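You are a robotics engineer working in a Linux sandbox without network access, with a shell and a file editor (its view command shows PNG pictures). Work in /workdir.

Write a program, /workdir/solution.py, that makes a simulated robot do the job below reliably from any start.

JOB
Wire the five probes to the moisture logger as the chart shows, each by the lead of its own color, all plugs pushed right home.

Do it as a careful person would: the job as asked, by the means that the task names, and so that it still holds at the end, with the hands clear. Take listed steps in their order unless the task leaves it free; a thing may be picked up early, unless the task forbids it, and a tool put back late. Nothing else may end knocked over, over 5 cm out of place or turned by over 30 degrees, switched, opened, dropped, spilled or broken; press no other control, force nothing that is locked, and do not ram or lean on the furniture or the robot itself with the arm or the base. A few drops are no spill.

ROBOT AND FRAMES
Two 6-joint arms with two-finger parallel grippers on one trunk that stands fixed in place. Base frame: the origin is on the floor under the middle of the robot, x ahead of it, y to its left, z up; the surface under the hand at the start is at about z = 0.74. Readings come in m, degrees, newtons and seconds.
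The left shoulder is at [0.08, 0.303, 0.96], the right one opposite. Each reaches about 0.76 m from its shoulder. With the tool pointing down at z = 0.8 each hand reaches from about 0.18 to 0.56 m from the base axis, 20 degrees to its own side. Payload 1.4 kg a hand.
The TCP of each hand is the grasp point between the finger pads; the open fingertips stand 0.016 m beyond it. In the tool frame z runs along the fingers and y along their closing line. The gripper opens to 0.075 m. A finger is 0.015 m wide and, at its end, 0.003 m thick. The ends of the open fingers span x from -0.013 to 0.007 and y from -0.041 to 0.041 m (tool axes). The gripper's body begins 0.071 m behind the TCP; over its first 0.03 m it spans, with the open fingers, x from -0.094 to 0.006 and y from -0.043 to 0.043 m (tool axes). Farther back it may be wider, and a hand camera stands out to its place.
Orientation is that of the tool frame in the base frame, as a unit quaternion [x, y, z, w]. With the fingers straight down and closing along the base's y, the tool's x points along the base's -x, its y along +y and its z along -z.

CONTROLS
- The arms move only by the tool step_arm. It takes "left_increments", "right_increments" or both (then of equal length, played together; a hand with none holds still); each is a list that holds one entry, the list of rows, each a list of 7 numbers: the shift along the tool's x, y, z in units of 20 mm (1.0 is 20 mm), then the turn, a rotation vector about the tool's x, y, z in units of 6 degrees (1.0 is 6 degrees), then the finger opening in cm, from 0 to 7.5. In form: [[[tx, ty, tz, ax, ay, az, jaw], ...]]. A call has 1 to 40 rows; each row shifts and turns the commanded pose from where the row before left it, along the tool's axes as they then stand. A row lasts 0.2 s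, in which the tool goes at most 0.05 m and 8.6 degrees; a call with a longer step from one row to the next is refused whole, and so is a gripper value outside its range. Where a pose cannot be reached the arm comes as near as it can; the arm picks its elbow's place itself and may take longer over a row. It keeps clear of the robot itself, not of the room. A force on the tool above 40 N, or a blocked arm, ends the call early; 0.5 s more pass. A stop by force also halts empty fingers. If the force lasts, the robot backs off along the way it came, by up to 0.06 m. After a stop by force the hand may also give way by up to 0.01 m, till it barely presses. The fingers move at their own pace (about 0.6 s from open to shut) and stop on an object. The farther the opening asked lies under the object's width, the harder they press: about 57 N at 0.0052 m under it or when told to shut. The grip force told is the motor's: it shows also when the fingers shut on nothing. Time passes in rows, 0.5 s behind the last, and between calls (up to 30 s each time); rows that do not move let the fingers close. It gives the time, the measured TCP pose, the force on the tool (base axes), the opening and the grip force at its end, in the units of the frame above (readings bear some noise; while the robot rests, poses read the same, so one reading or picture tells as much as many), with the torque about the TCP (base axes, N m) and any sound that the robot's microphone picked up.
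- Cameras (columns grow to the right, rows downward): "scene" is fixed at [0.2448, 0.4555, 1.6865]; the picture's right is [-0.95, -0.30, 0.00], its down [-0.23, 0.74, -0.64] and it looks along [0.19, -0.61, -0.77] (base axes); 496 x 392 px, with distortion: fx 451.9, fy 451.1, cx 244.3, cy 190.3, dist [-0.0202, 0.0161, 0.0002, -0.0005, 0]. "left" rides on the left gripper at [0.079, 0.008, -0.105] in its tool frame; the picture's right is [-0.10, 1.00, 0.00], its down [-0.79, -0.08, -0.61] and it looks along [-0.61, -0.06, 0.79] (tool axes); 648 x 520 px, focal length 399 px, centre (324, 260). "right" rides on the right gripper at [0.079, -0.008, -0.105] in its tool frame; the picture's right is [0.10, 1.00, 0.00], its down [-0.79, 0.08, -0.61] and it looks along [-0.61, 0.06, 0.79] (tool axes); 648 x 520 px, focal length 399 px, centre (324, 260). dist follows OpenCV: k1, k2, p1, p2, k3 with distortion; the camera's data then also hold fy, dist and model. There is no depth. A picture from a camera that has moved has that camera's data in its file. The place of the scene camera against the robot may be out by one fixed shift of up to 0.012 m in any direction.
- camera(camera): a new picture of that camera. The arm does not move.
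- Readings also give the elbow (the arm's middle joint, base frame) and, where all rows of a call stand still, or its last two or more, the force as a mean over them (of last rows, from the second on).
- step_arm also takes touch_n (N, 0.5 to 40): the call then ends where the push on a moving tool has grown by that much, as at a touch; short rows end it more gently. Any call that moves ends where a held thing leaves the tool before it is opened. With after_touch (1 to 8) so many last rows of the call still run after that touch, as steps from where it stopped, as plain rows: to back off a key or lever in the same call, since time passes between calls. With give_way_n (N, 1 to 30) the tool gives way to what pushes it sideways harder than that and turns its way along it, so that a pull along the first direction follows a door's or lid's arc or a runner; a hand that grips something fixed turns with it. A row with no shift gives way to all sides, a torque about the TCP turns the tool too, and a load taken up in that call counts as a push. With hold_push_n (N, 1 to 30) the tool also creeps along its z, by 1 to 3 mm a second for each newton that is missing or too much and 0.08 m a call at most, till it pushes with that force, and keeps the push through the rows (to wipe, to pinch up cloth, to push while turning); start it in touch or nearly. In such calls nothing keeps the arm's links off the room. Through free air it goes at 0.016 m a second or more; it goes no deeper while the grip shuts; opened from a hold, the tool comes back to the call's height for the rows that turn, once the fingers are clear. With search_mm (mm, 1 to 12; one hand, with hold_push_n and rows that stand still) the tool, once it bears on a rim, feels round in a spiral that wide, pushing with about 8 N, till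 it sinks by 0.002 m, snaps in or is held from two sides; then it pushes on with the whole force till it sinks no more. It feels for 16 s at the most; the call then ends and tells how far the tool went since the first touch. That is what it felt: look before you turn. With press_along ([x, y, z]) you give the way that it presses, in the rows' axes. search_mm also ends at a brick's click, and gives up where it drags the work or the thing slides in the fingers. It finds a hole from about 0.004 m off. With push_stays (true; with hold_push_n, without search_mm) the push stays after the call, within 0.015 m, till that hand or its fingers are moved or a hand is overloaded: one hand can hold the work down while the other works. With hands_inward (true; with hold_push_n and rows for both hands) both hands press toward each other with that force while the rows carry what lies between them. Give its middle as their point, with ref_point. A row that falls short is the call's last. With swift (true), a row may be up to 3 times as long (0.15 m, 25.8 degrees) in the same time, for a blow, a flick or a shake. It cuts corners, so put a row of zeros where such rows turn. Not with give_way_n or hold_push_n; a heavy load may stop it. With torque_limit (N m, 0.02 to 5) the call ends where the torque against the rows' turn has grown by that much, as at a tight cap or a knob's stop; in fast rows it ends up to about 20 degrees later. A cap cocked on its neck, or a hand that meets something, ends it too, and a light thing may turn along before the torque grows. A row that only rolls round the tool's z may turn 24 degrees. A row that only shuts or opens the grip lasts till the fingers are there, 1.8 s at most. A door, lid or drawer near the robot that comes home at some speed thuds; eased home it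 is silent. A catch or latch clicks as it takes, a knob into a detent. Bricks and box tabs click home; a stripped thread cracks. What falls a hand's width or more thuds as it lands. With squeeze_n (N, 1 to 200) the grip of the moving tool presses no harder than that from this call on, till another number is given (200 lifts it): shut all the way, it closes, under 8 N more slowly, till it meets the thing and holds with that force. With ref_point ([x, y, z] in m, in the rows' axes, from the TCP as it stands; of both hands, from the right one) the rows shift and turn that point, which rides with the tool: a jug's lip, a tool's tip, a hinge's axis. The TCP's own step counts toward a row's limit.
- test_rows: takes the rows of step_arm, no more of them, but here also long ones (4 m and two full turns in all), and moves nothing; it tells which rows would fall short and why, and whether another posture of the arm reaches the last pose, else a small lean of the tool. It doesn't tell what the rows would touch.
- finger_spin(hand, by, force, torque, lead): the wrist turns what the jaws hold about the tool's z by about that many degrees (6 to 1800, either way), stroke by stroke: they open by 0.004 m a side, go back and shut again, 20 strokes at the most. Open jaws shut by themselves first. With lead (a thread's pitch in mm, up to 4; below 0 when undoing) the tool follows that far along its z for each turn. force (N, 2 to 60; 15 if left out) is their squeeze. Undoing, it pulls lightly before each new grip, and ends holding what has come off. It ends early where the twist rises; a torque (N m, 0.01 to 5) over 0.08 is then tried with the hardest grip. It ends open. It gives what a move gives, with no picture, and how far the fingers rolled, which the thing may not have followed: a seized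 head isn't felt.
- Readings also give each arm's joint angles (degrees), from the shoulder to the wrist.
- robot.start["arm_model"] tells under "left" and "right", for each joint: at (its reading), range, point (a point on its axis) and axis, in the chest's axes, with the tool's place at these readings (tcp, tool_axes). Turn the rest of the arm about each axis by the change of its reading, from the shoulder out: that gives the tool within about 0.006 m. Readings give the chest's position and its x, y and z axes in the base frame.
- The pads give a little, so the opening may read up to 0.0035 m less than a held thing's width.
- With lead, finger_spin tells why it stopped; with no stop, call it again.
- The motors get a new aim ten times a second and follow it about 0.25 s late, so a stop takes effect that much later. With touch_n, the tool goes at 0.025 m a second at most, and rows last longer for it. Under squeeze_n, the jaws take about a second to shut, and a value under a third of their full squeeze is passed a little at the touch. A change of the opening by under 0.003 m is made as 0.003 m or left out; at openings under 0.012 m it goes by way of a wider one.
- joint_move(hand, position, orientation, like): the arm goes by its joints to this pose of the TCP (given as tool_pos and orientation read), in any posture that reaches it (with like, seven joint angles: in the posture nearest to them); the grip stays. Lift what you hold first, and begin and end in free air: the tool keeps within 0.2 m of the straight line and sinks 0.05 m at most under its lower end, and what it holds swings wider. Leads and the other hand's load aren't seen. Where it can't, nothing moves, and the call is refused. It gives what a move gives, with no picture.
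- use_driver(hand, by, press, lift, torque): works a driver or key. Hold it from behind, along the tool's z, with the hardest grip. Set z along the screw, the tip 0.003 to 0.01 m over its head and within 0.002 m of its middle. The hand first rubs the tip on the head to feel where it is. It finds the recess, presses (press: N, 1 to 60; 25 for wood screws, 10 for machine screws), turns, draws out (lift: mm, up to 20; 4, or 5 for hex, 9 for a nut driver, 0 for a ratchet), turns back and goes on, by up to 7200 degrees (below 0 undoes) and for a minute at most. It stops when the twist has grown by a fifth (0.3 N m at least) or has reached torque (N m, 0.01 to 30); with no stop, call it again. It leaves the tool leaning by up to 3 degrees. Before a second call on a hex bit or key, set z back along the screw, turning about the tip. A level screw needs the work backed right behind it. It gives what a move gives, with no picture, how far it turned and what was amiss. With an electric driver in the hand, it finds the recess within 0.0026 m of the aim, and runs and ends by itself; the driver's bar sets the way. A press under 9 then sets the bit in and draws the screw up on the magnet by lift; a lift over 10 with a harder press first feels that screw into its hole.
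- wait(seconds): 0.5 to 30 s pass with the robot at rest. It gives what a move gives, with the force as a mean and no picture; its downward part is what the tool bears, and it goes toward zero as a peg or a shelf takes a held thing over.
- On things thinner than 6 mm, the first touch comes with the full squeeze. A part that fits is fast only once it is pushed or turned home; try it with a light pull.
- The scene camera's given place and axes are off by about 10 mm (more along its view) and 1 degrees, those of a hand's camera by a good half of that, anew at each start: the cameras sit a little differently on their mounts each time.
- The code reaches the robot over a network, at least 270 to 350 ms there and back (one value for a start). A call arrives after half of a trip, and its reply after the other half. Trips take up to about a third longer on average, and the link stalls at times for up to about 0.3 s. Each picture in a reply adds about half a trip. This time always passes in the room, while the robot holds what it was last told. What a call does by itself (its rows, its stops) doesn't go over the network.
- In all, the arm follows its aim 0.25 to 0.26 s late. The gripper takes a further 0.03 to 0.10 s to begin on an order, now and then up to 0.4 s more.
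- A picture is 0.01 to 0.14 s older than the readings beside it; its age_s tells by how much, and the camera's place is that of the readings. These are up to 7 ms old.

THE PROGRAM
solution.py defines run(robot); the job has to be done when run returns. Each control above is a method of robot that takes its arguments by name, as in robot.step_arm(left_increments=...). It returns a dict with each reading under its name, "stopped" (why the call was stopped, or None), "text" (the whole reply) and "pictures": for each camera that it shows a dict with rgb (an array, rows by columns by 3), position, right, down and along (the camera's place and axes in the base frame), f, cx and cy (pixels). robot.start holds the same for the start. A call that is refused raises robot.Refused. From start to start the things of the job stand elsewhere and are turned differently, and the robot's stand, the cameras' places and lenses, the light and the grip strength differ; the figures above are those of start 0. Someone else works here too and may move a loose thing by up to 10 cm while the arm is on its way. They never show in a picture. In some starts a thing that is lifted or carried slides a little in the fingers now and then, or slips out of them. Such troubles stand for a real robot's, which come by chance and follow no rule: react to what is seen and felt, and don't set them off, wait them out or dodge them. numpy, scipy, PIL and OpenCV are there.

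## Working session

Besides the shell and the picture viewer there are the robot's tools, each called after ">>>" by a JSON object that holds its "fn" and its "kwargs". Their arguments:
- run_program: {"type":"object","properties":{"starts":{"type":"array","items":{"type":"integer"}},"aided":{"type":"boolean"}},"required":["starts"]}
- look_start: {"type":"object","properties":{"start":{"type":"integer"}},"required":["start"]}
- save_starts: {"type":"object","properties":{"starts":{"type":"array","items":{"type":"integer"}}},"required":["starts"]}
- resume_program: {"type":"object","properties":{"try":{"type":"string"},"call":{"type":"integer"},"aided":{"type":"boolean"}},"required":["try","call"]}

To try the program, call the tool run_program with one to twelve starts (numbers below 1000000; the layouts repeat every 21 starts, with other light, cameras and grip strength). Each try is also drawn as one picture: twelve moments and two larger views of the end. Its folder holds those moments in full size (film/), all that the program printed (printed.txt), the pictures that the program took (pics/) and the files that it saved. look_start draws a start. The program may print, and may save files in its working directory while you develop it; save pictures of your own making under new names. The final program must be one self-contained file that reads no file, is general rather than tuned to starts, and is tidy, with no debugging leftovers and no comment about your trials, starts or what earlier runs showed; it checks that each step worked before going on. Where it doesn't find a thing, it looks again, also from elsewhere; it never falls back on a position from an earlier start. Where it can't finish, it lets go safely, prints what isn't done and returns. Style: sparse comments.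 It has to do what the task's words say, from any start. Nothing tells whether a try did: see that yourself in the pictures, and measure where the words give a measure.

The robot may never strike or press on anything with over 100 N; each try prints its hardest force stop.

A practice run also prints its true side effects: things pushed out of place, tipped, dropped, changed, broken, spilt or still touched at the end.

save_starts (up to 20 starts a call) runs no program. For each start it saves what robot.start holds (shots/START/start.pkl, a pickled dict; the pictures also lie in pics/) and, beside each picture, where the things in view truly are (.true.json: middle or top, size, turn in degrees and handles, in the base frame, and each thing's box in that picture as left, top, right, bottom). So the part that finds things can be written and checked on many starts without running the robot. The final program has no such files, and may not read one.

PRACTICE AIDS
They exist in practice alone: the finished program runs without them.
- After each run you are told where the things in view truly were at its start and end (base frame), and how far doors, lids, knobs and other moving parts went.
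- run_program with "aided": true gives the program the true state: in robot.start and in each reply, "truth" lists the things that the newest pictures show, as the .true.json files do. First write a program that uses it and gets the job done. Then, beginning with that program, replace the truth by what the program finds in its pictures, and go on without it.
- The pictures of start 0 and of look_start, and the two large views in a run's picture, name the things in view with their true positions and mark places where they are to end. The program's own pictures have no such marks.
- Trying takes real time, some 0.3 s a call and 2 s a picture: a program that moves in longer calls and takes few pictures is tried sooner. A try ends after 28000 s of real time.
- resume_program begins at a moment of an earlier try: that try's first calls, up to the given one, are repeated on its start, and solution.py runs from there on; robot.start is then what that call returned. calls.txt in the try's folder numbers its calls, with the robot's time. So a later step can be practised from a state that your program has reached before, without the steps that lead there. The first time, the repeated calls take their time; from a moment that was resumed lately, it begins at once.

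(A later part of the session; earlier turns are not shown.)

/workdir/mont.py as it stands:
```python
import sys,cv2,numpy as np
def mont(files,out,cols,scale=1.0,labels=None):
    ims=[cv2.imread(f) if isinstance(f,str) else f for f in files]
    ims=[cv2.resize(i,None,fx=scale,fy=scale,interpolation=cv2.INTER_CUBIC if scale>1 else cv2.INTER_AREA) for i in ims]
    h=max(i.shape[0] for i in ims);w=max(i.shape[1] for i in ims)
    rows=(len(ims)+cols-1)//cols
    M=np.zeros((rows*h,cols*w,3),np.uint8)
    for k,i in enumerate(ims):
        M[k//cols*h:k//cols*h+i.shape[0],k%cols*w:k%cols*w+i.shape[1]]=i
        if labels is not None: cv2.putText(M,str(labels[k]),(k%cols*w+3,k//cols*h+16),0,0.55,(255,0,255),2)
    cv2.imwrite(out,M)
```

View /workdir/v/a.png

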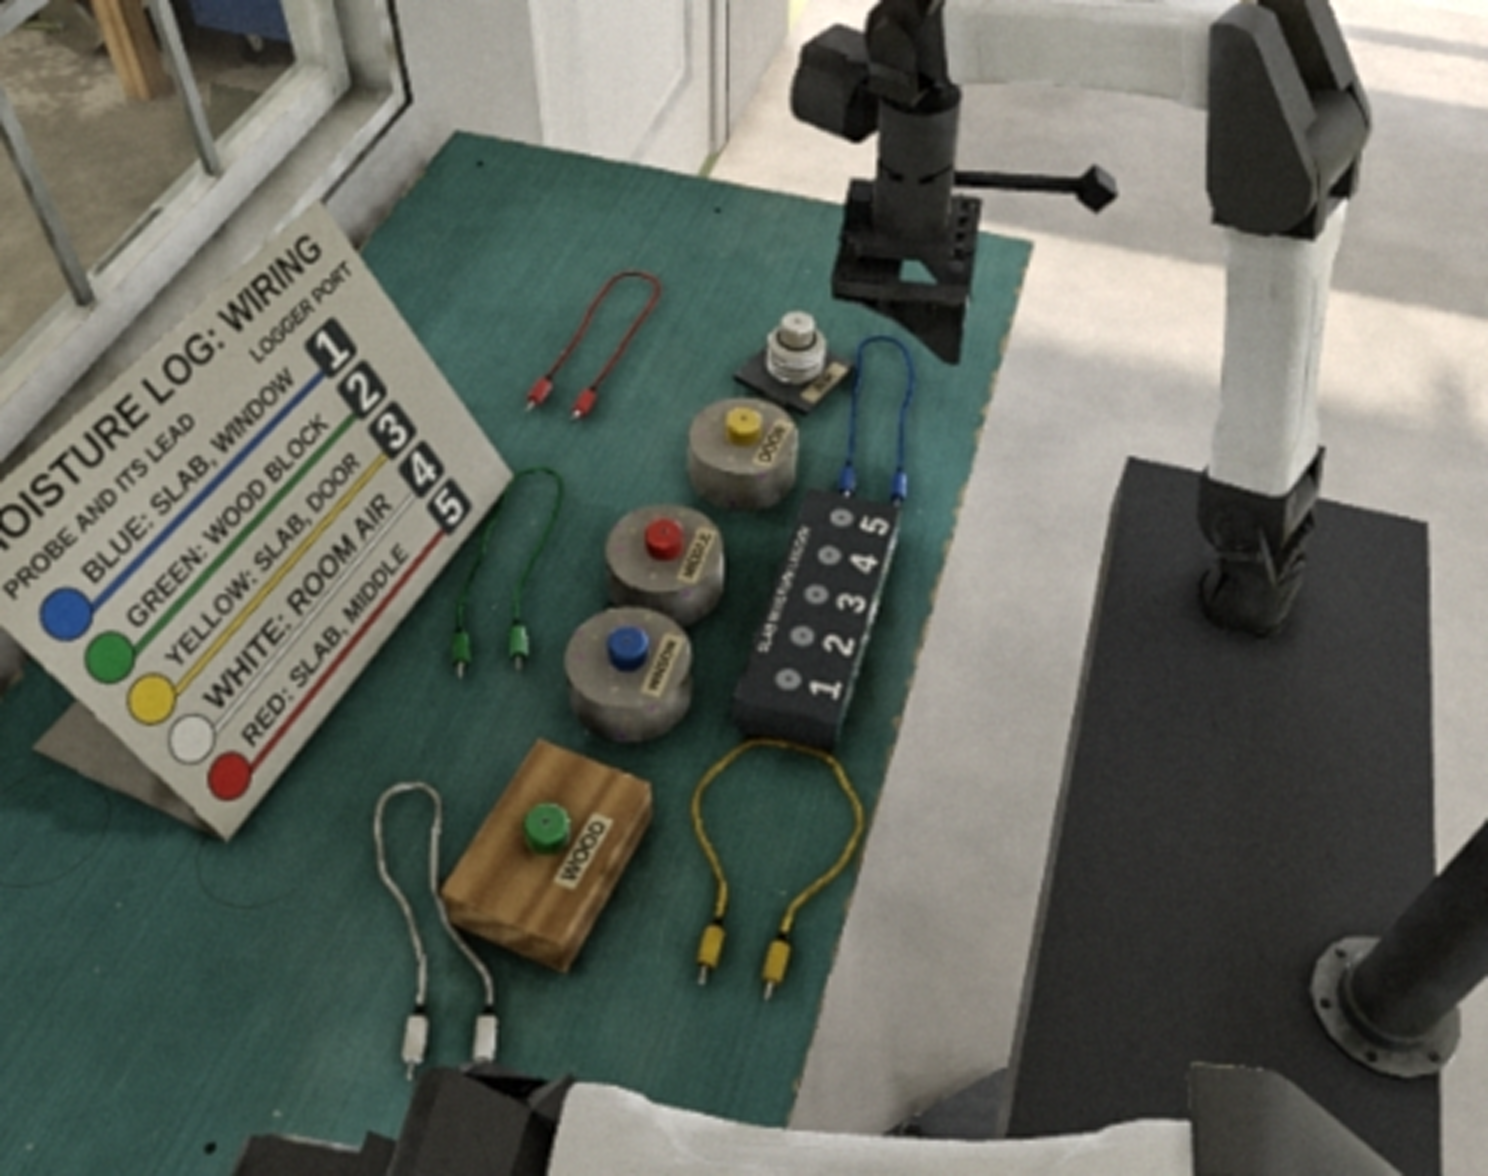

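View /workdir/v/sc0.png

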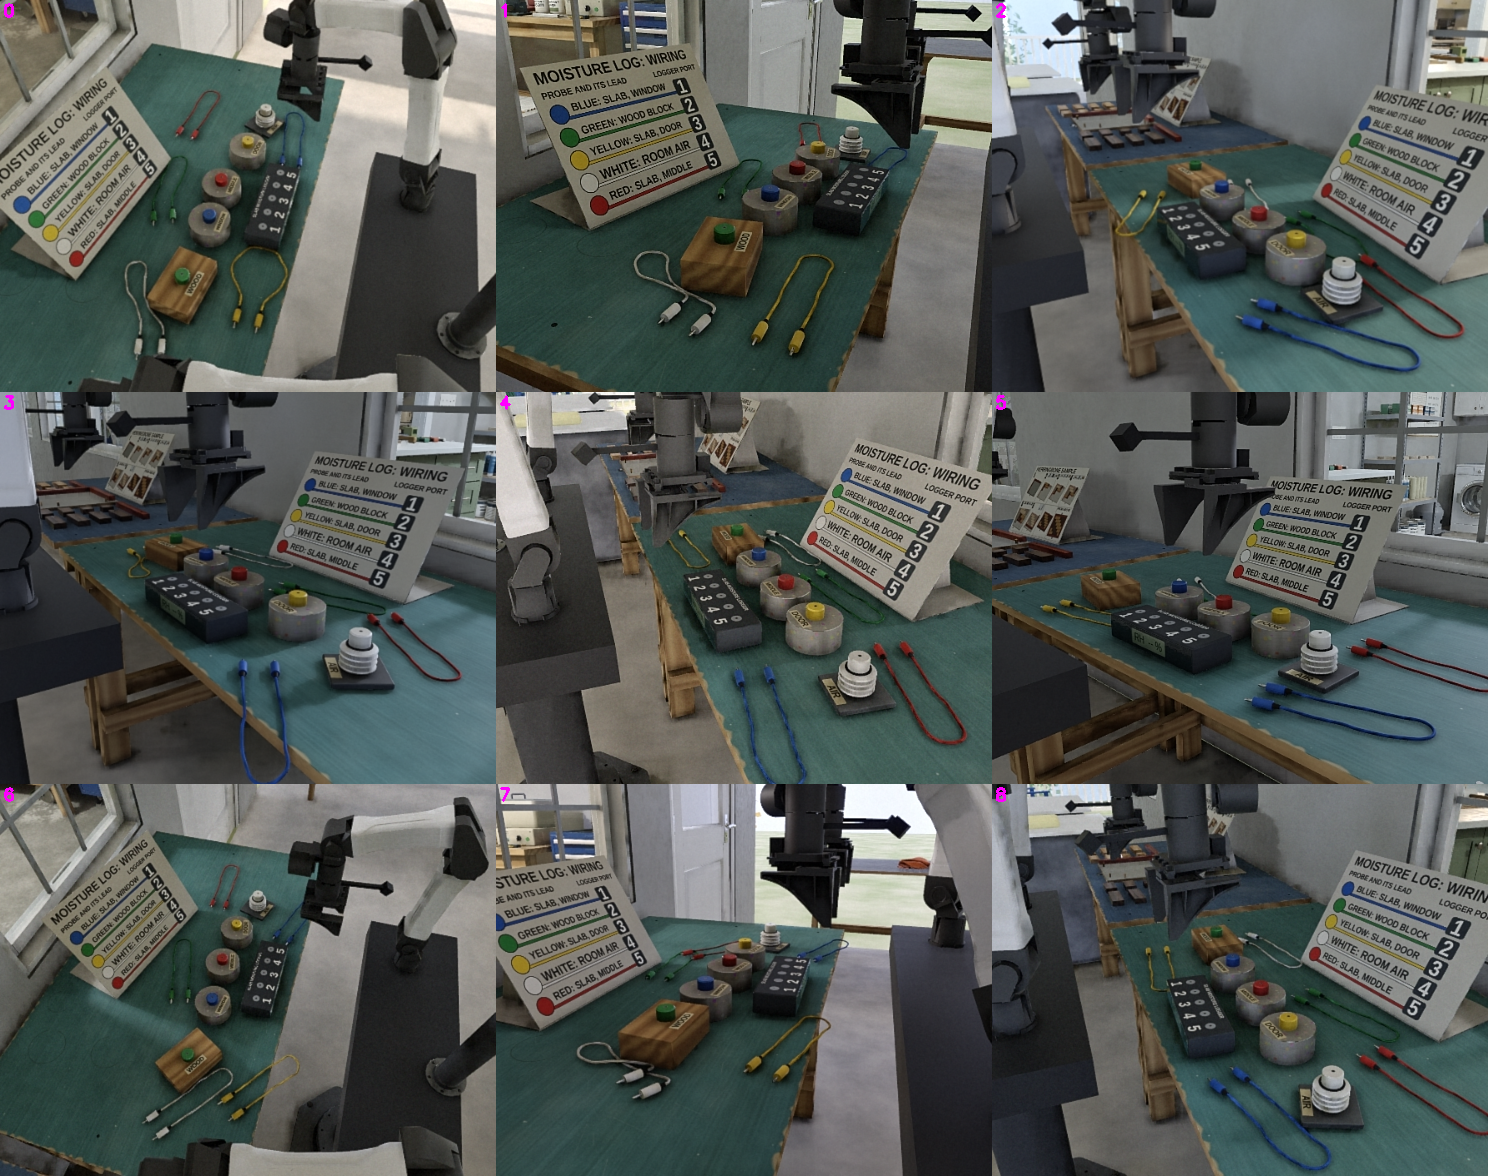

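View /workdir/v/sc1.png

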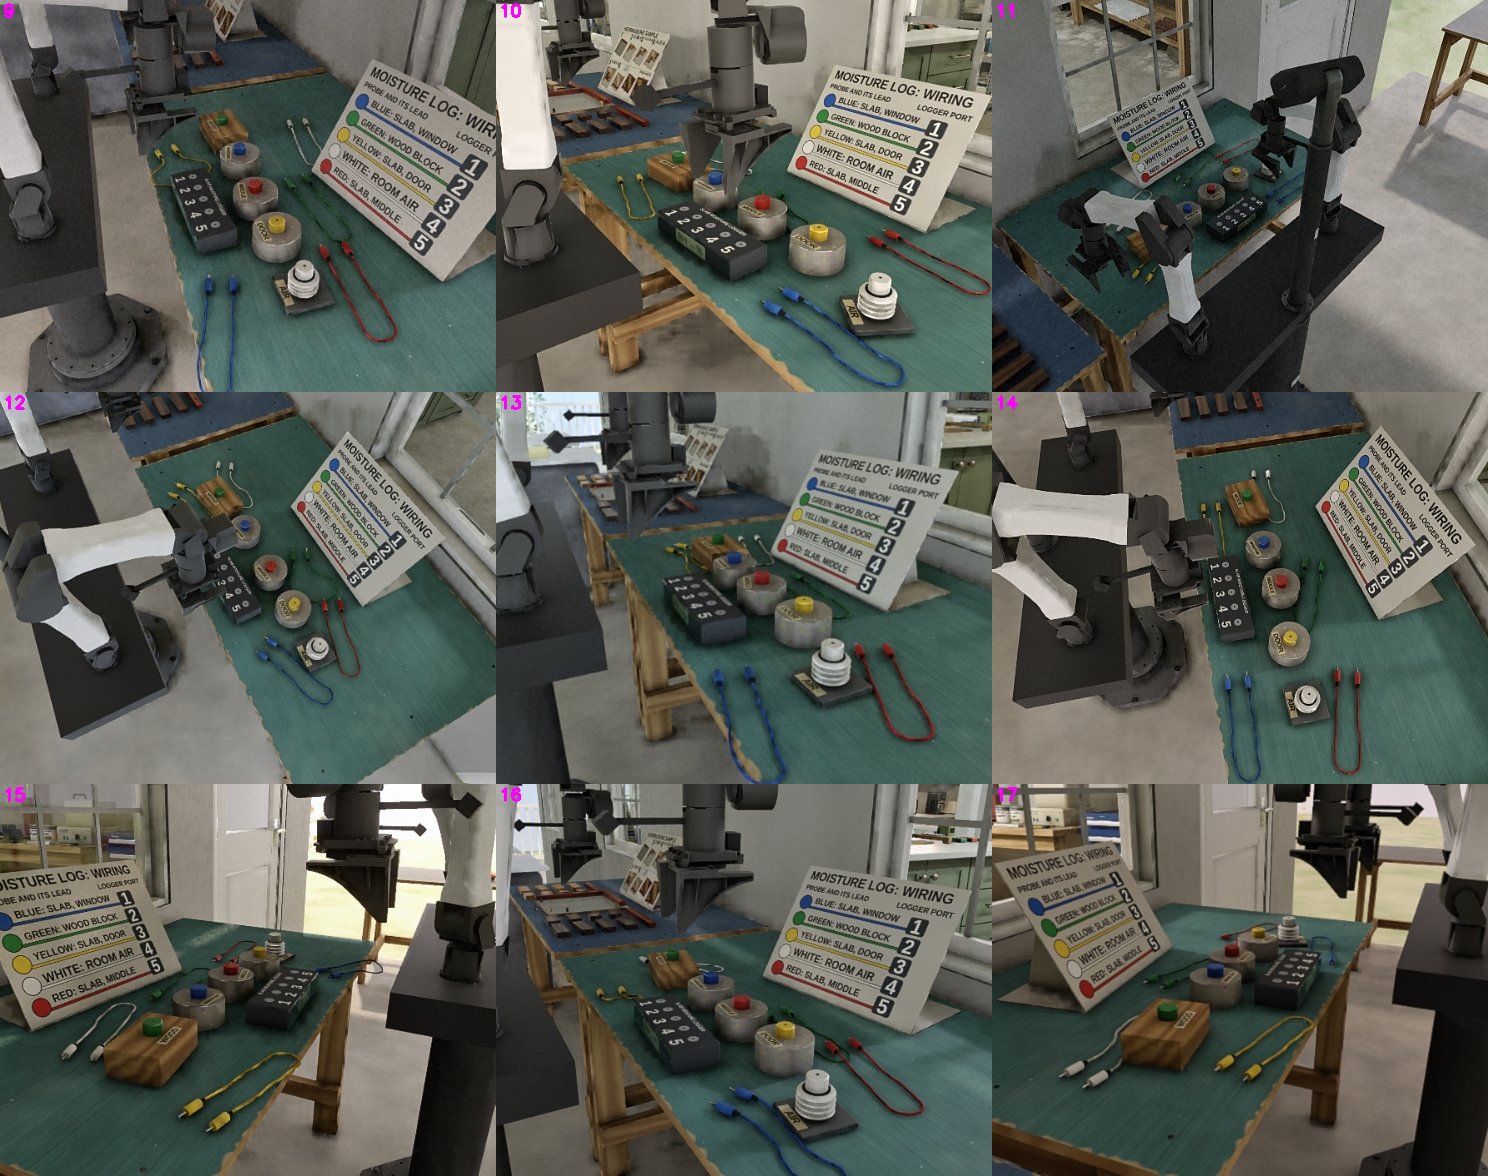

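```bash
cd /workdir; cat > tr.py <<'E'
import json,pickle,numpy as np
def truth(s):
    out={}
    for c in ['scene','left','right']:
        for t in json.load(open(f'shots/{s}/pics/000_{c}.true.json'))['things']:
            out[(t['name'],tuple(t['centre']))]=t
    return list(out.values())
if __name__=='__main__':
  for s in range(23):
    d=pickle.load(open(f'shots/{s}/start.pkl','rb'))
    T=truth(s)
    print(s,'L',d['left_tool_pos'],'R',d['right_tool_pos'],'chest',d['chest position'],'cam',d['pictures']['scene']['position'])
    for t in T:
        if 'logger' in t['name']: print('   logger',t['centre'],t['yaw'])
    for c in ['blue','green','yellow','white','red']:
        print('   ',c,[t['centre'] for t in T if t['name']==c+' probe plug'],[t['centre'] for t in T if t['name']==c+' probe lead'])
    print('   ',set(t['name'] for t in T if 'probe plug' not in t['name'] and 'lead' not in t['name']))
E
python3 tr.py
```

```text
0 L [0.3149, 0.3458, 0.9716] R [0.3216, -0.4275, 0.9716] chest [0.0001, -0.0, 0.9601] cam [0.2448 0.4555 1.6865]
   logger [0.379, -0.265, 0.762] -89.0
    blue [[0.35, -0.442, 0.746], [0.397, -0.433, 0.746]] [[0.395, -0.561, 0.743]]
    green [[0.614, -0.166, 0.746], [0.657, -0.144, 0.746]] [[0.666, -0.275, 0.743]]
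    yellow [[0.328, 0.04, 0.746], [0.376, 0.043, 0.746]] [[0.361, -0.073, 0.743]]
    white [[0.502, 0.153, 0.746], [0.547, 0.167, 0.746]] [[0.593, 0.059, 0.743]]
    red [[0.669, -0.456, 0.746], [0.718, -0.458, 0.746]] [[0.689, -0.582, 0.743]]
    {'moisture logger'}
1 L [0.2728, 0.0032, 0.9735] R [0.3261, -0.3882, 0.971] chest [-0.0001, -0.0, 0.9598] cam [0.1894 0.694  1.1724]
    blue [[0.366, -0.385, 0.746], [0.413, -0.391, 0.746]] [[0.373, -0.512, 0.743]]
    green [[0.593, -0.154, 0.746], [0.637, -0.135, 0.746]] [[0.648, -0.265, 0.743]]
    yellow [[0.35, 0.221, 0.746], [0.398, 0.224, 0.746]] [[0.382, 0.097, 0.743]]
    white [[0.472, 0.243, 0.746], [0.52, 0.24, 0.746]] [[0.568, 0.168, 0.743]]
    red [[0.594, -0.509, 0.746]] [[0.616, -0.634, 0.743]]
    {'door slab core', 'air probe stand'}
2 L [0.317, 0.3473, 0.9707] R [0.2693, -0.2888, 1.012] chest [0.0, 0.0001, 0.9601] cam [ 0.0884 -1.0165  1.1432]
   logger [0.386, -0.266, 0.762] -91.0
    blue [[0.362, -0.528, 0.746], [0.402, -0.5, 0.746]] [[0.455, -0.617, 0.743]]
    green [[0.606, -0.252, 0.746], [0.652, -0.239, 0.746]] [[0.632, -0.365, 0.743]]
    yellow [[0.367, 0.041, 0.746], [0.409, 0.017, 0.746]] [[0.325, -0.08, 0.743]]
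    white [[0.595, 0.024, 0.746], [0.641, 0.009, 0.746]] [[0.585, -0.104, 0.743]]
    red [[0.629, -0.461, 0.746]] [[0.601, -0.585, 0.743]]
    {'long walnut block', 'moisture logger'}
3 L [0.3146, 0.3557, 0.9692] R [0.288, -0.3735, 0.9705] chest [-0.0002, -0.0, 0.9598] cam [-0.0289 -0.9686  1.1022]
   logger [0.378, -0.22, 0.762] -89.0
    blue [[0.341, -0.443, 0.746], [0.38, -0.471, 0.746]] [[0.292, -0.562, 0.737]]
    green [[0.585, -0.222, 0.746], [0.628, -0.2, 0.746]] [[0.662, -0.324, 0.743]]
    yellow [[0.435, 0.215, 0.746], [0.483, 0.219, 0.746]] [[0.415, 0.11, 0.743]]
    white [[0.625, 0.1, 0.746], [0.666, 0.126, 0.746]] [[0.697, -0.001, 0.743]]
    red [[0.645, -0.425, 0.746], [0.689, -0.444, 0.746]] [[0.618, -0.549, 0.743]]
    {'moisture logger'}
4 L [0.3144, 0.3551, 0.9689] R [0.2459, -0.3055, 0.9705] chest [0.0002, -0.0001, 0.9601] cam [ 0.1542 -1.0062  1.237 ]
   logger [0.375, -0.22, 0.762] -90.0
    blue [[0.346, -0.423, 0.746], [0.393, -0.432, 0.746]] [[0.347, -0.551, 0.743]]
    green [[0.601, -0.137, 0.746], [0.648, -0.13, 0.746]] [[0.642, -0.258, 0.743]]
    yellow [[0.361, 0.221, 0.746], [0.409, 0.225, 0.746]] [[0.396, 0.098, 0.743]]
    white [[0.6, 0.119, 0.746], [0.639, 0.147, 0.746]] [[0.655, 0.017, 0.743]]
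    red [[0.597, -0.436, 0.746], [0.644, -0.447, 0.746]] [[0.592, -0.564, 0.743]]
    {'moisture logger'}
5 L [0.3118, 0.3648, 0.9696] R [0.3263, -0.4145, 0.9712] chest [-0.0001, 0.0, 0.96] cam [-0.0834 -0.8955  1.0942]
    blue [[0.386, -0.487, 0.746], [0.431, -0.472, 0.746]] [[0.448, -0.598, 0.743]]
    green [[0.653, -0.081, 0.746], [0.698, -0.099, 0.746]] [[0.641, -0.21, 0.743]]
    yellow [[0.385, 0.117, 0.746], [0.431, 0.127, 0.746]] [[0.436, 0.0, 0.743]]
    white [[0.722, 0.085, 0.746], [0.765, 0.062, 0.746]] [[0.684, -0.037, 0.743]]
    red [[0.636, -0.486, 0.746], [0.684, -0.486, 0.746]] [[0.66, -0.611, 0.743]]
    {'air probe stand'}
6 L [0.3113, 0.365, 0.9702] R [0.2572, -0.2971, 0.9702] chest [0.0002, 0.0, 0.96] cam [0.2892 0.4154 1.7081]
   logger [0.426, -0.216, 0.762] -89.0
    blue [[0.39, -0.387, 0.746], [0.435, -0.401, 0.746]] [[0.375, -0.514, 0.743]]
    green [[0.629, -0.105, 0.746], [0.675, -0.089, 0.746]] [[0.693, -0.216, 0.743]]
    yellow [[0.391, 0.181, 0.747], [0.428, 0.151, 0.746]] [[0.335, 0.066, 0.735]]
    white [[0.55, 0.272, 0.746], [0.588, 0.243, 0.746]] [[0.495, 0.156, 0.743]]
    red [[0.635, -0.481, 0.746], [0.683, -0.477, 0.746]] [[0.669, -0.604, 0.743]]
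    {'moisture logger'}
7 L [0.2692, -0.0216, 0.9739] R [0.277, -0.3772, 0.9708] chest [-0.0, -0.0, 0.9599] cam [0.2053 0.6572 1.1205]
   logger [0.38, -0.231, 0.762] -88.0
    blue [[0.335, -0.465, 0.746], [0.38, -0.482, 0.746]] [[0.314, -0.591, 0.742]]
    green [[0.65, -0.232, 0.746], [0.698, -0.23, 0.746]] [[0.679, -0.357, 0.743]]
    yellow [[0.321, 0.095, 0.746], [0.367, 0.082, 0.746]] [[0.312, -0.033, 0.742]]
    white [[0.488, 0.19, 0.746], [0.529, 0.164, 0.747]] [[0.572, 0.126, 0.743]]
    red [[0.641, -0.392, 0.746], [0.682, -0.418, 0.746]] [[0.595, -0.511, 0.743]]
    {'moisture logger'}
8 L [0.3146, 0.3547, 0.9709] R [0.2903, -0.368, 1.0197] chest [0.0001, -0.0001, 0.9599] cam [ 0.1385 -1.0174  1.2615]
   logger [0.378, -0.213, 0.762] -95.0
    blue [[0.346, -0.421, 0.746], [0.391, -0.405, 0.746]] [[0.401, -0.534, 0.743]]
    green [[0.606, -0.218, 0.746], [0.651, -0.2, 0.746]] [[0.674, -0.326, 0.743]]
    yellow [[0.359, 0.156, 0.746], [0.406, 0.149, 0.746]] [[0.363, 0.028, 0.743]]
    white [[0.614, 0.136, 0.746], [0.655, 0.16, 0.746]] [[0.67, 0.03, 0.743]]
    red [[0.61, -0.455, 0.746], [0.657, -0.443, 0.746]] [[0.663, -0.571, 0.743]]
    {'moisture logger'}
9 L [0.3141, 0.3538, 0.9718] R [0.2692, -0.2903, 1.0039] chest [0.0001, 0.0001, 0.96] cam [ 0.2431 -0.9894  1.4075]
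   logger [0.378, -0.23, 0.762] -88.0
    blue [[0.339, -0.436, 0.746], [0.385, -0.451, 0.746]] [[0.323, -0.563, 0.743]]
    green [[0.603, -0.196, 0.746], [0.651, -0.193, 0.746]] [[0.634, -0.32, 0.743]]
    yellow [[0.322, 0.047, 0.746], [0.369, 0.057, 0.746]] [[0.362, -0.051, 0.743]]
    white [[0.715, 0.075, 0.746], [0.762, 0.068, 0.746]] [[0.718, -0.052, 0.743]]
    red [[0.582, -0.431, 0.746], [0.63, -0.434, 0.746]] [[0.599, -0.558, 0.743]]
    {'moisture logger'}
10 L [0.3161, 0.3463, 0.9701] R [0.279, -0.4266, 0.9702] chest [-0.0002, 0.0001, 0.9601] cam [-0.0493 -0.9633  1.2164]
   logger [0.38, -0.26, 0.762] -87.0
    blue [[0.355, -0.481, 0.746], [0.402, -0.471, 0.746]] [[0.389, -0.601, 0.743]]
    green [[0.605, -0.133, 0.746], [0.646, -0.159, 0.746]] [[0.581, -0.262, 0.743]]
    yellow [[0.369, 0.13, 0.746], [0.415, 0.117, 0.746]] [[0.356, 0.003, 0.743]]
    white [[0.609, 0.201, 0.746]] [[0.635, 0.076, 0.743]]
    red [[0.651, -0.438, 0.746], [0.699, -0.437, 0.746]] [[0.676, -0.563, 0.743]]
    {'door slab core', 'moisture logger'}
11 L [0.3142, 0.3559, 0.9683] R [0.2696, -0.3294, 0.9706] chest [0.0001, 0.0003, 0.9598] cam [-0.5256  0.8084  2.0497]
   logger [0.375, -0.22, 0.762] -90.0
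    blue [[0.328, -0.404, 0.746], [0.376, -0.406, 0.746]] [[0.346, -0.53, 0.743]]
    green [[0.661, -0.243, 0.746], [0.707, -0.231, 0.746]] [[0.714, -0.359, 0.743]]
    yellow [[0.401, 0.176, 0.746], [0.445, 0.195, 0.746]] [[0.434, 0.064, 0.743]]
    white [[0.649, 0.095, 0.746]] [[0.707, -0.019, 0.743]]
    red [[0.641, -0.442, 0.746], [0.689, -0.448, 0.746]] [[0.649, -0.569, 0.743]]
    {'door slab core', 'moisture logger'}
12 L [0.3103, 0.3638, 0.9677] R [0.27, -0.2879, 0.9704] chest [-0.0001, 0.0, 0.9599] cam [ 0.2312 -0.6525  1.6956]
   logger [0.437, -0.208, 0.762] -89.0
    blue [[0.424, -0.442, 0.746], [0.466, -0.419, 0.746]] [[0.492, -0.546, 0.743]]
    green [[0.665, -0.198, 0.746], [0.709, -0.219, 0.746]] [[0.667, -0.313, 0.743]]
    yellow [[0.418, 0.196, 0.746], [0.457, 0.224, 0.746]] [[0.474, 0.094, 0.743]]
    white [[0.619, 0.258, 0.746], [0.66, 0.232, 0.746]] [[0.621, 0.127, 0.743]]
    red [[0.662, -0.39, 0.746], [0.706, -0.41, 0.746]] [[0.642, -0.518, 0.743]]
    {'moisture logger'}
13 L [0.3142, 0.3563, 0.968] R [0.2315, -0.3156, 0.9697] chest [-0.0001, -0.0, 0.96] cam [ 0.0892 -1.0151  1.1522]
   logger [0.375, -0.22, 0.762] -90.0
    blue [[0.321, -0.445, 0.746], [0.368, -0.457, 0.746]] [[0.315, -0.573, 0.743]]
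    green [[0.596, -0.132, 0.746], [0.644, -0.132, 0.746]] [[0.62, -0.258, 0.743]]
    yellow [[0.43, 0.182, 0.746], [0.47, 0.208, 0.746]] [[0.458, 0.079, 0.743]]
    white [[0.647, 0.195, 0.746], [0.694, 0.183, 0.746]] [[0.64, 0.067, 0.743]]
    red [[0.564, -0.471, 0.746], [0.608, -0.49, 0.746]] [[0.536, -0.595, 0.743]]
    {'moisture logger'}
14 L [0.3114, 0.365, 0.9694] R [0.2793, -0.3188, 0.9704] chest [0.0, -0.0001, 0.9601] cam [ 0.3639 -0.75    1.6778]
   logger [0.425, -0.22, 0.762] -90.0
    blue [[0.379, -0.449, 0.746], [0.427, -0.453, 0.746]] [[0.393, -0.576, 0.743]]
    green [[0.657, -0.146, 0.746], [0.7, -0.166, 0.746]] [[0.627, -0.271, 0.743]]
    yellow [[0.401, 0.126, 0.746], [0.449, 0.122, 0.746]] [[0.416, -0.001, 0.743]]
    white [[0.589, 0.241, 0.746], [0.636, 0.232, 0.746]] [[0.613, 0.112, 0.743]]
    red [[0.642, -0.481, 0.746], [0.687, -0.497, 0.746]] [[0.624, -0.608, 0.743]]
    {'moisture logger'}
15 L [0.1662, 0.5432, 1.0174] R [0.2708, 0.0094, 0.9726] chest [0.0001, 0.0001, 0.9599] cam [0.0964 1.1561 1.1254]
    blue [[0.328, 0.078, 0.746], [0.369, 0.054, 0.746]] [[0.289, -0.043, 0.736]]
    green [[0.598, 0.381, 0.746], [0.646, 0.386, 0.746]] [[0.636, 0.259, 0.743]]
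    yellow [[0.328, 0.713, 0.746], [0.374, 0.702, 0.746]] [[0.322, 0.586, 0.743]]
    white [[0.588, 0.641, 0.746], [0.634, 0.656, 0.746]] [[0.651, 0.529, 0.743]]
    red [[0.601, 0.085, 0.746], [0.649, 0.09, 0.746]] [[0.637, -0.037, 0.743]]
    {'air probe stand'}
16 L [0.3139, 0.355, 0.9684] R [0.3234, -0.3728, 1.0157] chest [0.0001, 0.0001, 0.9599] cam [ 0.0579 -1.0226  1.1626]
   logger [0.379, -0.223, 0.762] -94.0
    blue [[0.357, -0.466, 0.746], [0.4, -0.444, 0.746]] [[0.397, -0.576, 0.743]]
    green [[0.587, -0.214, 0.746], [0.635, -0.215, 0.746]] [[0.61, -0.34, 0.743]]
    yellow [[0.32, 0.058, 0.746], [0.367, 0.051, 0.747]] [[0.383, -0.029, 0.743]]
    white [[0.488, 0.246, 0.746], [0.535, 0.255, 0.746]] [[0.579, 0.152, 0.743]]
    red [[0.614, -0.387, 0.747], [0.661, -0.396, 0.746]] [[0.613, -0.514, 0.743]]
    {'moisture logger'}
17 L [0.2676, 0.3488, 0.9705] R [0.2705, 0.0083, 0.973] chest [-0.0001, -0.0, 0.9599] cam [0.1125 1.2302 1.141 ]
   logger [0.379, 0.293, 0.762] -87.0
    blue [[0.33, 0.112, 0.746], [0.377, 0.123, 0.746]] [[0.382, -0.005, 0.743]]
    green [[0.61, 0.4, 0.746], [0.656, 0.388, 0.746]] [[0.602, 0.272, 0.743]]
    yellow [[0.328, 0.656, 0.746], [0.375, 0.647, 0.746]] [[0.328, 0.528, 0.743]]
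    white [[0.523, 0.758, 0.746], [0.57, 0.749, 0.746]] [[0.556, 0.631, 0.743]]
    red [[0.595, 0.041, 0.746], [0.642, 0.03, 0.746]] [[0.59, -0.087, 0.743]]
    {'moisture logger'}
18 L [0.3144, 0.3551, 0.9678] R [0.2637, -0.294, 0.995] chest [0.0001, -0.0001, 0.9599] cam [-0.025  -0.8321  1.4117]
   logger [0.376, -0.226, 0.762] -89.0
    blue [[0.342, -0.393, 0.746], [0.388, -0.407, 0.746]] [[0.328, -0.52, 0.743]]
    green [[0.609, -0.076, 0.746], [0.655, -0.087, 0.746]] [[0.612, -0.205, 0.743]]
    yellow [[0.335, 0.137, 0.746], [0.381, 0.125, 0.746]] [[0.325, 0.01, 0.743]]
    white [] [[0.632, -0.016, 0.743]]
    red [[0.603, -0.451, 0.746], [0.651, -0.456, 0.746]] [[0.614, -0.578, 0.743]]
    {'middle slab core', 'door slab core', 'moisture logger'}
19 L [0.3143, 0.3537, 0.9693] R [0.2907, -0.3815, 1.0251] chest [-0.0001, -0.0001, 0.9598] cam [ 0.1468 -1.023   1.1521]
   logger [0.381, -0.232, 0.762] -88.0
    blue [[0.343, -0.457, 0.746], [0.385, -0.434, 0.746]] [[0.424, -0.556, 0.743]]
    green [[0.607, -0.089, 0.746], [0.655, -0.085, 0.746]] [[0.64, -0.212, 0.743]]
    yellow [[0.345, 0.105, 0.746], [0.383, 0.134, 0.746]] [[0.412, 0.006, 0.743]]
    white [[0.488, 0.228, 0.746], [0.529, 0.253, 0.746]] [[0.583, 0.14, 0.743]]
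    red [[0.639, -0.433, 0.746], [0.687, -0.432, 0.746]] [[0.665, -0.558, 0.743]]
    {'moisture logger'}
20 L [0.2711, -0.0321, 0.9745] R [0.247, -0.3043, 0.97] chest [0.0001, -0.0002, 0.9599] cam [0.2025 0.6931 1.1487]
   logger [0.382, -0.218, 0.762] -91.0
    blue [[0.319, -0.425, 0.746], [0.367, -0.43, 0.746]] [[0.33, -0.552, 0.743]]
    green [[0.61, -0.265, 0.746], [0.656, -0.278, 0.746]] [[0.612, -0.39, 0.743]]
    yellow [[0.367, 0.099, 0.746], [0.413, 0.084, 0.746]] [[0.366, -0.022, 0.743]]
    white [[0.534, 0.235, 0.746], [0.581, 0.245, 0.746]] [[0.585, 0.118, 0.743]]
    red [[0.6, -0.483, 0.746], [0.644, -0.502, 0.746]] [[0.573, -0.607, 0.743]]
    {'moisture logger'}
21 L [0.3152, 0.3451, 0.9704] R [0.2657, -0.2935, 0.9922] chest [-0.0001, -0.0, 0.96] cam [ 0.0862 -0.9982  1.2212]
   logger [0.379, -0.265, 0.762] -89.0
    blue [[0.35, -0.442, 0.746], [0.397, -0.433, 0.746]] [[0.395, -0.561, 0.743]]
    green [[0.614, -0.166, 0.746], [0.657, -0.144, 0.746]] [[0.666, -0.275, 0.743]]
    yellow [[0.328, 0.04, 0.746], [0.376, 0.043, 0.746]] [[0.361, -0.073, 0.743]]
    white [[0.502, 0.153, 0.746], [0.547, 0.167, 0.746]] [[0.593, 0.059, 0.743]]
    red [[0.669, -0.456, 0.746], [0.718, -0.458, 0.746]] [[0.689, -0.582, 0.743]]
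    {'moisture logger'}
22 L [0.3142, 0.3559, 0.9683] R [0.3218, -0.4102, 0.9713] chest [0.0, -0.0001, 0.9601] cam [0.148  0.7962 1.8232]
    blue [[0.366, -0.385, 0.746], [0.413, -0.391, 0.746]] [[0.373, -0.512, 0.743]]
    green [[0.593, -0.154, 0.746], [0.637, -0.135, 0.746]] [[0.648, -0.265, 0.743]]
    yellow [[0.35, 0.221, 0.746], [0.398, 0.224, 0.746]] [[0.382, 0.097, 0.743]]
    white [[0.472, 0.243, 0.746], [0.52, 0.24, 0.746]] [[0.568, 0.168, 0.743]]
    red [[0.549, -0.526, 0.746], [0.594, -0.509, 0.746]] [[0.616, -0.634, 0.743]]
    {'air probe stand'}
```

View /workdir/v/sc2.png

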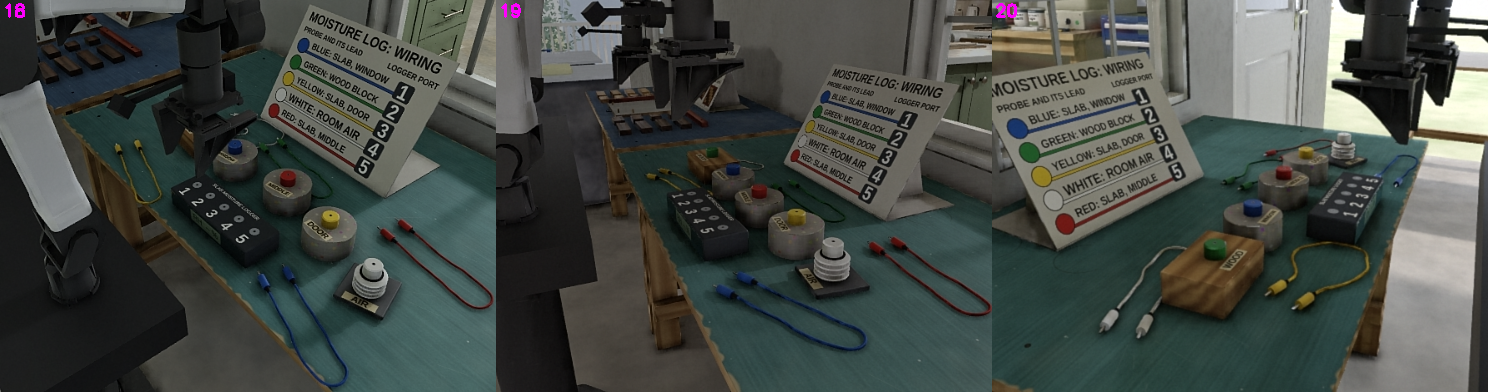

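```bash
cd /workdir; python3 -c "
from tr import *
for s in range(40):
    for t in truth(s):
        if 'probe plug' not in t['name'] and 'lead' not in t['name'] and 'logger' not in t['name']: print(s,{k:v for k,v in t.items() if k!='box'})
"
python3 -c "
from mont import *
im=cv2.imread('shots/5/pics/000_scene.png')[0:200,100:330]
im2=cv2.imread('shots/15/pics/000_scene.png')[0:200,266:496]
im3=cv2.imread('shots/10/pics/000_scene.png')[0:200,120:350]
im4=cv2.imread('shots/1/pics/000_scene.png')[0:200,266:496]
g=lambda i:(255*(i/255.)**0.55).astype(np.uint8)
mont([g(im),g(im2),g(im3),g(im4)],'v/a.png',2,3)
"
```

```text
1 {'name': 'air probe stand', 'centre': [0.467, -0.498, 0.775], 'size': [0.09, 0.09, 0.07], 'yaw': -86.0, 'tilt': 0, 'foot_top_z': [0.74, 0.81]}
1 {'name': 'door slab core', 'centre': [0.506, -0.348, 0.775], 'size': [0.1, 0.1, 0.07], 'yaw': -78.0, 'tilt': 0, 'foot_top_z': [0.74, 0.81]}
2 {'name': 'long walnut block', 'centre': [0.352, 0.595, 0.749], 'size': [0.12, 0.04, 0.019], 'yaw': -91.0, 'tilt': 0, 'foot_top_z': [0.74, 0.759]}
5 {'name': 'air probe stand', 'centre': [0.52, -0.485, 0.775], 'size': [0.09, 0.09, 0.07], 'yaw': -92.0, 'tilt': 0, 'foot_top_z': [0.74, 0.81]}
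10 {'name': 'door slab core', 'centre': [0.512, -0.415, 0.775], 'size': [0.1, 0.1, 0.07], 'yaw': -89.0, 'tilt': 0, 'foot_top_z': [0.74, 0.81]}
11 {'name': 'door slab core', 'centre': [0.52, -0.371, 0.775], 'size': [0.1, 0.1, 0.07], 'yaw': -91.0, 'tilt': 0, 'foot_top_z': [0.74, 0.81]}
15 {'name': 'air probe stand', 'centre': [0.52, -0.005, 0.775], 'size': [0.09, 0.09, 0.07], 'yaw': -97.0, 'tilt': 0, 'foot_top_z': [0.74, 0.81]}
18 {'name': 'door slab core', 'centre': [0.502, -0.391, 0.775], 'size': [0.1, 0.1, 0.07], 'yaw': -92.0, 'tilt': 0, 'foot_top_z': [0.74, 0.81]}
18 {'name': 'middle slab core', 'centre': [0.524, -0.251, 0.775], 'size': [0.1, 0.1, 0.07], 'yaw': -80.0, 'tilt': 0, 'foot_top_z': [0.74, 0.81]}
22 {'name': 'air probe stand', 'centre': [0.467, -0.498, 0.775], 'size': [0.09, 0.09, 0.07], 'yaw': -86.0, 'tilt': 0, 'foot_top_z': [0.74, 0.81]}
24 {'name': 'door slab core', 'centre': [0.504, -0.372, 0.775], 'size': [0.1, 0.1, 0.07], 'yaw': -95.0, 'tilt': 0, 'foot_top_z': [0.74, 0.81]}
25 {'name': 'door slab core', 'centre': [0.51, -0.358, 0.775], 'size': [0.1, 0.1, 0.07], 'yaw': -90.0, 'tilt': 0, 'foot_top_z': [0.74, 0.81]}
29 {'name': 'door slab core', 'centre': [0.501, -0.362, 0.775], 'size': [0.1, 0.1, 0.07], 'yaw': -86.0, 'tilt': 0, 'foot_top_z': [0.74, 0.81]}
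35 {'name': 'long walnut block', 'centre': [0.402, 0.645, 0.749], 'size': [0.12, 0.04, 0.019], 'yaw': -91.0, 'tilt': 0, 'foot_top_z': [0.74, 0.759]}
36 {'name': 'door slab core', 'centre': [0.504, 0.145, 0.775], 'size': [0.1, 0.1, 0.07], 'yaw': -91.0, 'tilt': 0, 'foot_top_z': [0.74, 0.81]}
```

View /workdir/v/a.png

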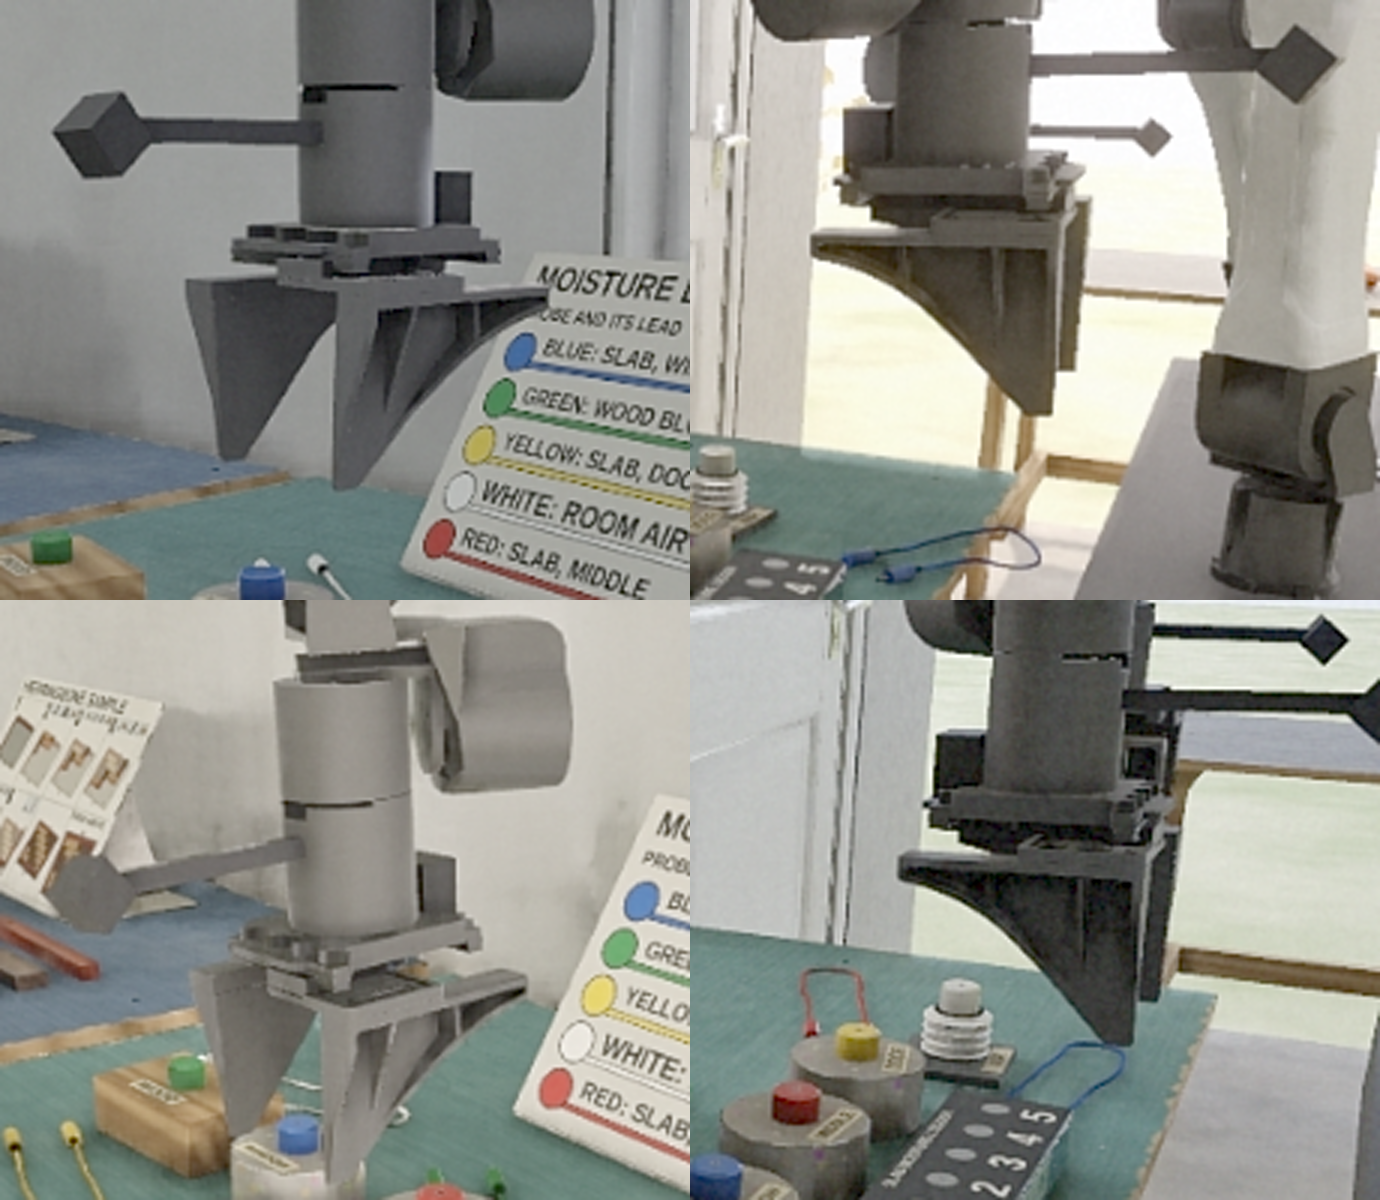

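```bash
cd /workdir; cat > kin.py <<'E'
import numpy as np
from scipy.spatial.transform import Rotation as Rot

def unit(v):
    v = np.asarray(v, float)
    return v / np.linalg.norm(v)

def rotv(v):
    return Rot.from_rotvec(np.asarray(v, float)).as_matrix()

class Kin:
    def __init__(self, start, side):
        m = start["arm_model"][side]
        keep = [0, 1, 3, 4, 5, 6]
        chest = np.array(start["chest position"])
        self.at = np.radians(m["at"])[keep]
        self.range = np.radians(m["range"])[keep]
        self.point = np.array(m["point"])[keep] + chest
        self.axis = np.array([unit(m["axis"][k]) for k in keep])
        self.tcp = np.array(m["tcp"]) + chest
        self.R0 = Rot.from_matrix(np.array(m["tool_axes"]).T).as_matrix()
        self.K = [np.array([[0, -a[2], a[1]], [a[2], 0, -a[0]], [-a[1], a[0], 0]]) for a in self.axis]

    def fk(self, q):
        R, t = np.eye(3), np.zeros(3)
        pts, axs = np.empty((6, 3)), np.empty((6, 3))
        for i, d in enumerate(q - self.at):
            pts[i], axs[i] = R @ self.point[i] + t, R @ self.axis[i]
            R = R @ (np.eye(3) + np.sin(d) * self.K[i] + (1 - np.cos(d)) * self.K[i] @ self.K[i])
            t = pts[i] - R @ self.point[i]
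        return R @ self.tcp + t, R @ self.R0, pts, axs

    def ik(self, p, R, q0, n=60):
        q = q0.copy()
        for _ in range(n):
            p1, R1, pts, axs = self.fk(q)
            e = np.r_[p - p1, 0.2 * Rot.from_matrix(R @ R1.T).as_rotvec()]
            if np.linalg.norm(e) < 2e-4: break
            J = np.vstack([np.cross(axs, p1 - pts).T, 0.2 * axs.T])
            dq = J.T @ np.linalg.solve(J @ J.T + 2e-4 * np.eye(6), e)
            q = np.clip(q + dq * min(1, 0.4 / np.abs(dq).max()), self.range[:, 0], self.range[:, 1])
        return q, np.linalg.norm(e)
E
cat > e1.py <<'E'
import time, pickle
def pose(r, s):
    return np.array(r[s+'_tool_pos']), Rot.from_quat(r[s+'_orientation']).as_matrix()
def rows_to(p0,R0,p1,R1,jaw,v=0.025,w=7):
    rv=Rot.from_matrix(R0.T@R1).as_rotvec()
    n=int(max(1,np.ceil(np.linalg.norm(p1-p0)/v),np.ceil(np.degrees(np.linalg.norm(rv))/w)))
    rows=[];R=R0
    for i in range(n):
        rows.append([*(R.T@(p1-p0)/n/0.02),*(np.degrees(rv)/n/6),jaw]); R=R@rotv(rv/n)
    return [[float(x) for x in r] for r in rows]
DOWN=np.diag([-1.,1,-1])
def run(robot):
    st=robot.start
    print(st.keys())
    p,R=pose(st,'right')
    log=[]
    def go(p1,R1,jaw=7.5,**k):
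        nonlocal p,R
        t=time.time()
        r=robot.step_arm(right_increments=[rows_to(p,R,np.array(p1),R1,jaw)],**k)
        p,R=np.array(p1),R1
        pm,Rm=pose(r,'right')
        print('t',r['t'],'err',np.round(1000*(pm-p),1),np.round(np.degrees(Rot.from_matrix(Rm@R.T).as_rotvec()),2),'F',r['right_ft_force'],r['stopped'],list(r['pictures']),'real',round(time.time()-t,2))
        log.append(r)
        return r
    r=go(p,R); print(r['text']); print(r.keys())
    for i in range(3): go(p,R)
    for i in range(6): go(p+[0.001,0,0],R)
    for i in range(6): go(p+[-0.001,0,0],R)
    for i in range(6): go(p+[0,0.001,0],R)
    for i in range(6): go(p+[0,-0.001,0],R)
    for i in range(6): go(p+[0,0,0.001],R)
    for i in range(6): go(p+[0,0,-0.001],R)
    def cam(n='right'):
        t=time.time(); r=robot.camera(camera=n); print('cam',n,r['t'],round(time.time()-t,2)); log.append(r); return r
    go([0.40,-0.265,0.88],DOWN); r=cam(); print(r['text']); print(r.get('truth'))
    go([0.40,-0.265,0.82],DOWN); cam()
    go([0.40,-0.265,0.82],DOWN,0); go(p,R,0); cam()
    go([0.40,-0.265,0.88],DOWN)
    go([0.52,-0.265,0.86],DOWN); cam()
    go([0.50,-0.56,0.86],DOWN); cam()
    go([0.37,-0.44,0.86],DOWN); cam()
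    go([0.35,-0.44,0.78],DOWN,3); cam(); cam('scene')
    go([0.35,-0.44,0.9],DOWN)
    pickle.dump(log,open('log.pkl','wb'))
E
cat kin.py e1.py > solution.py
```

```text
(no output)
```

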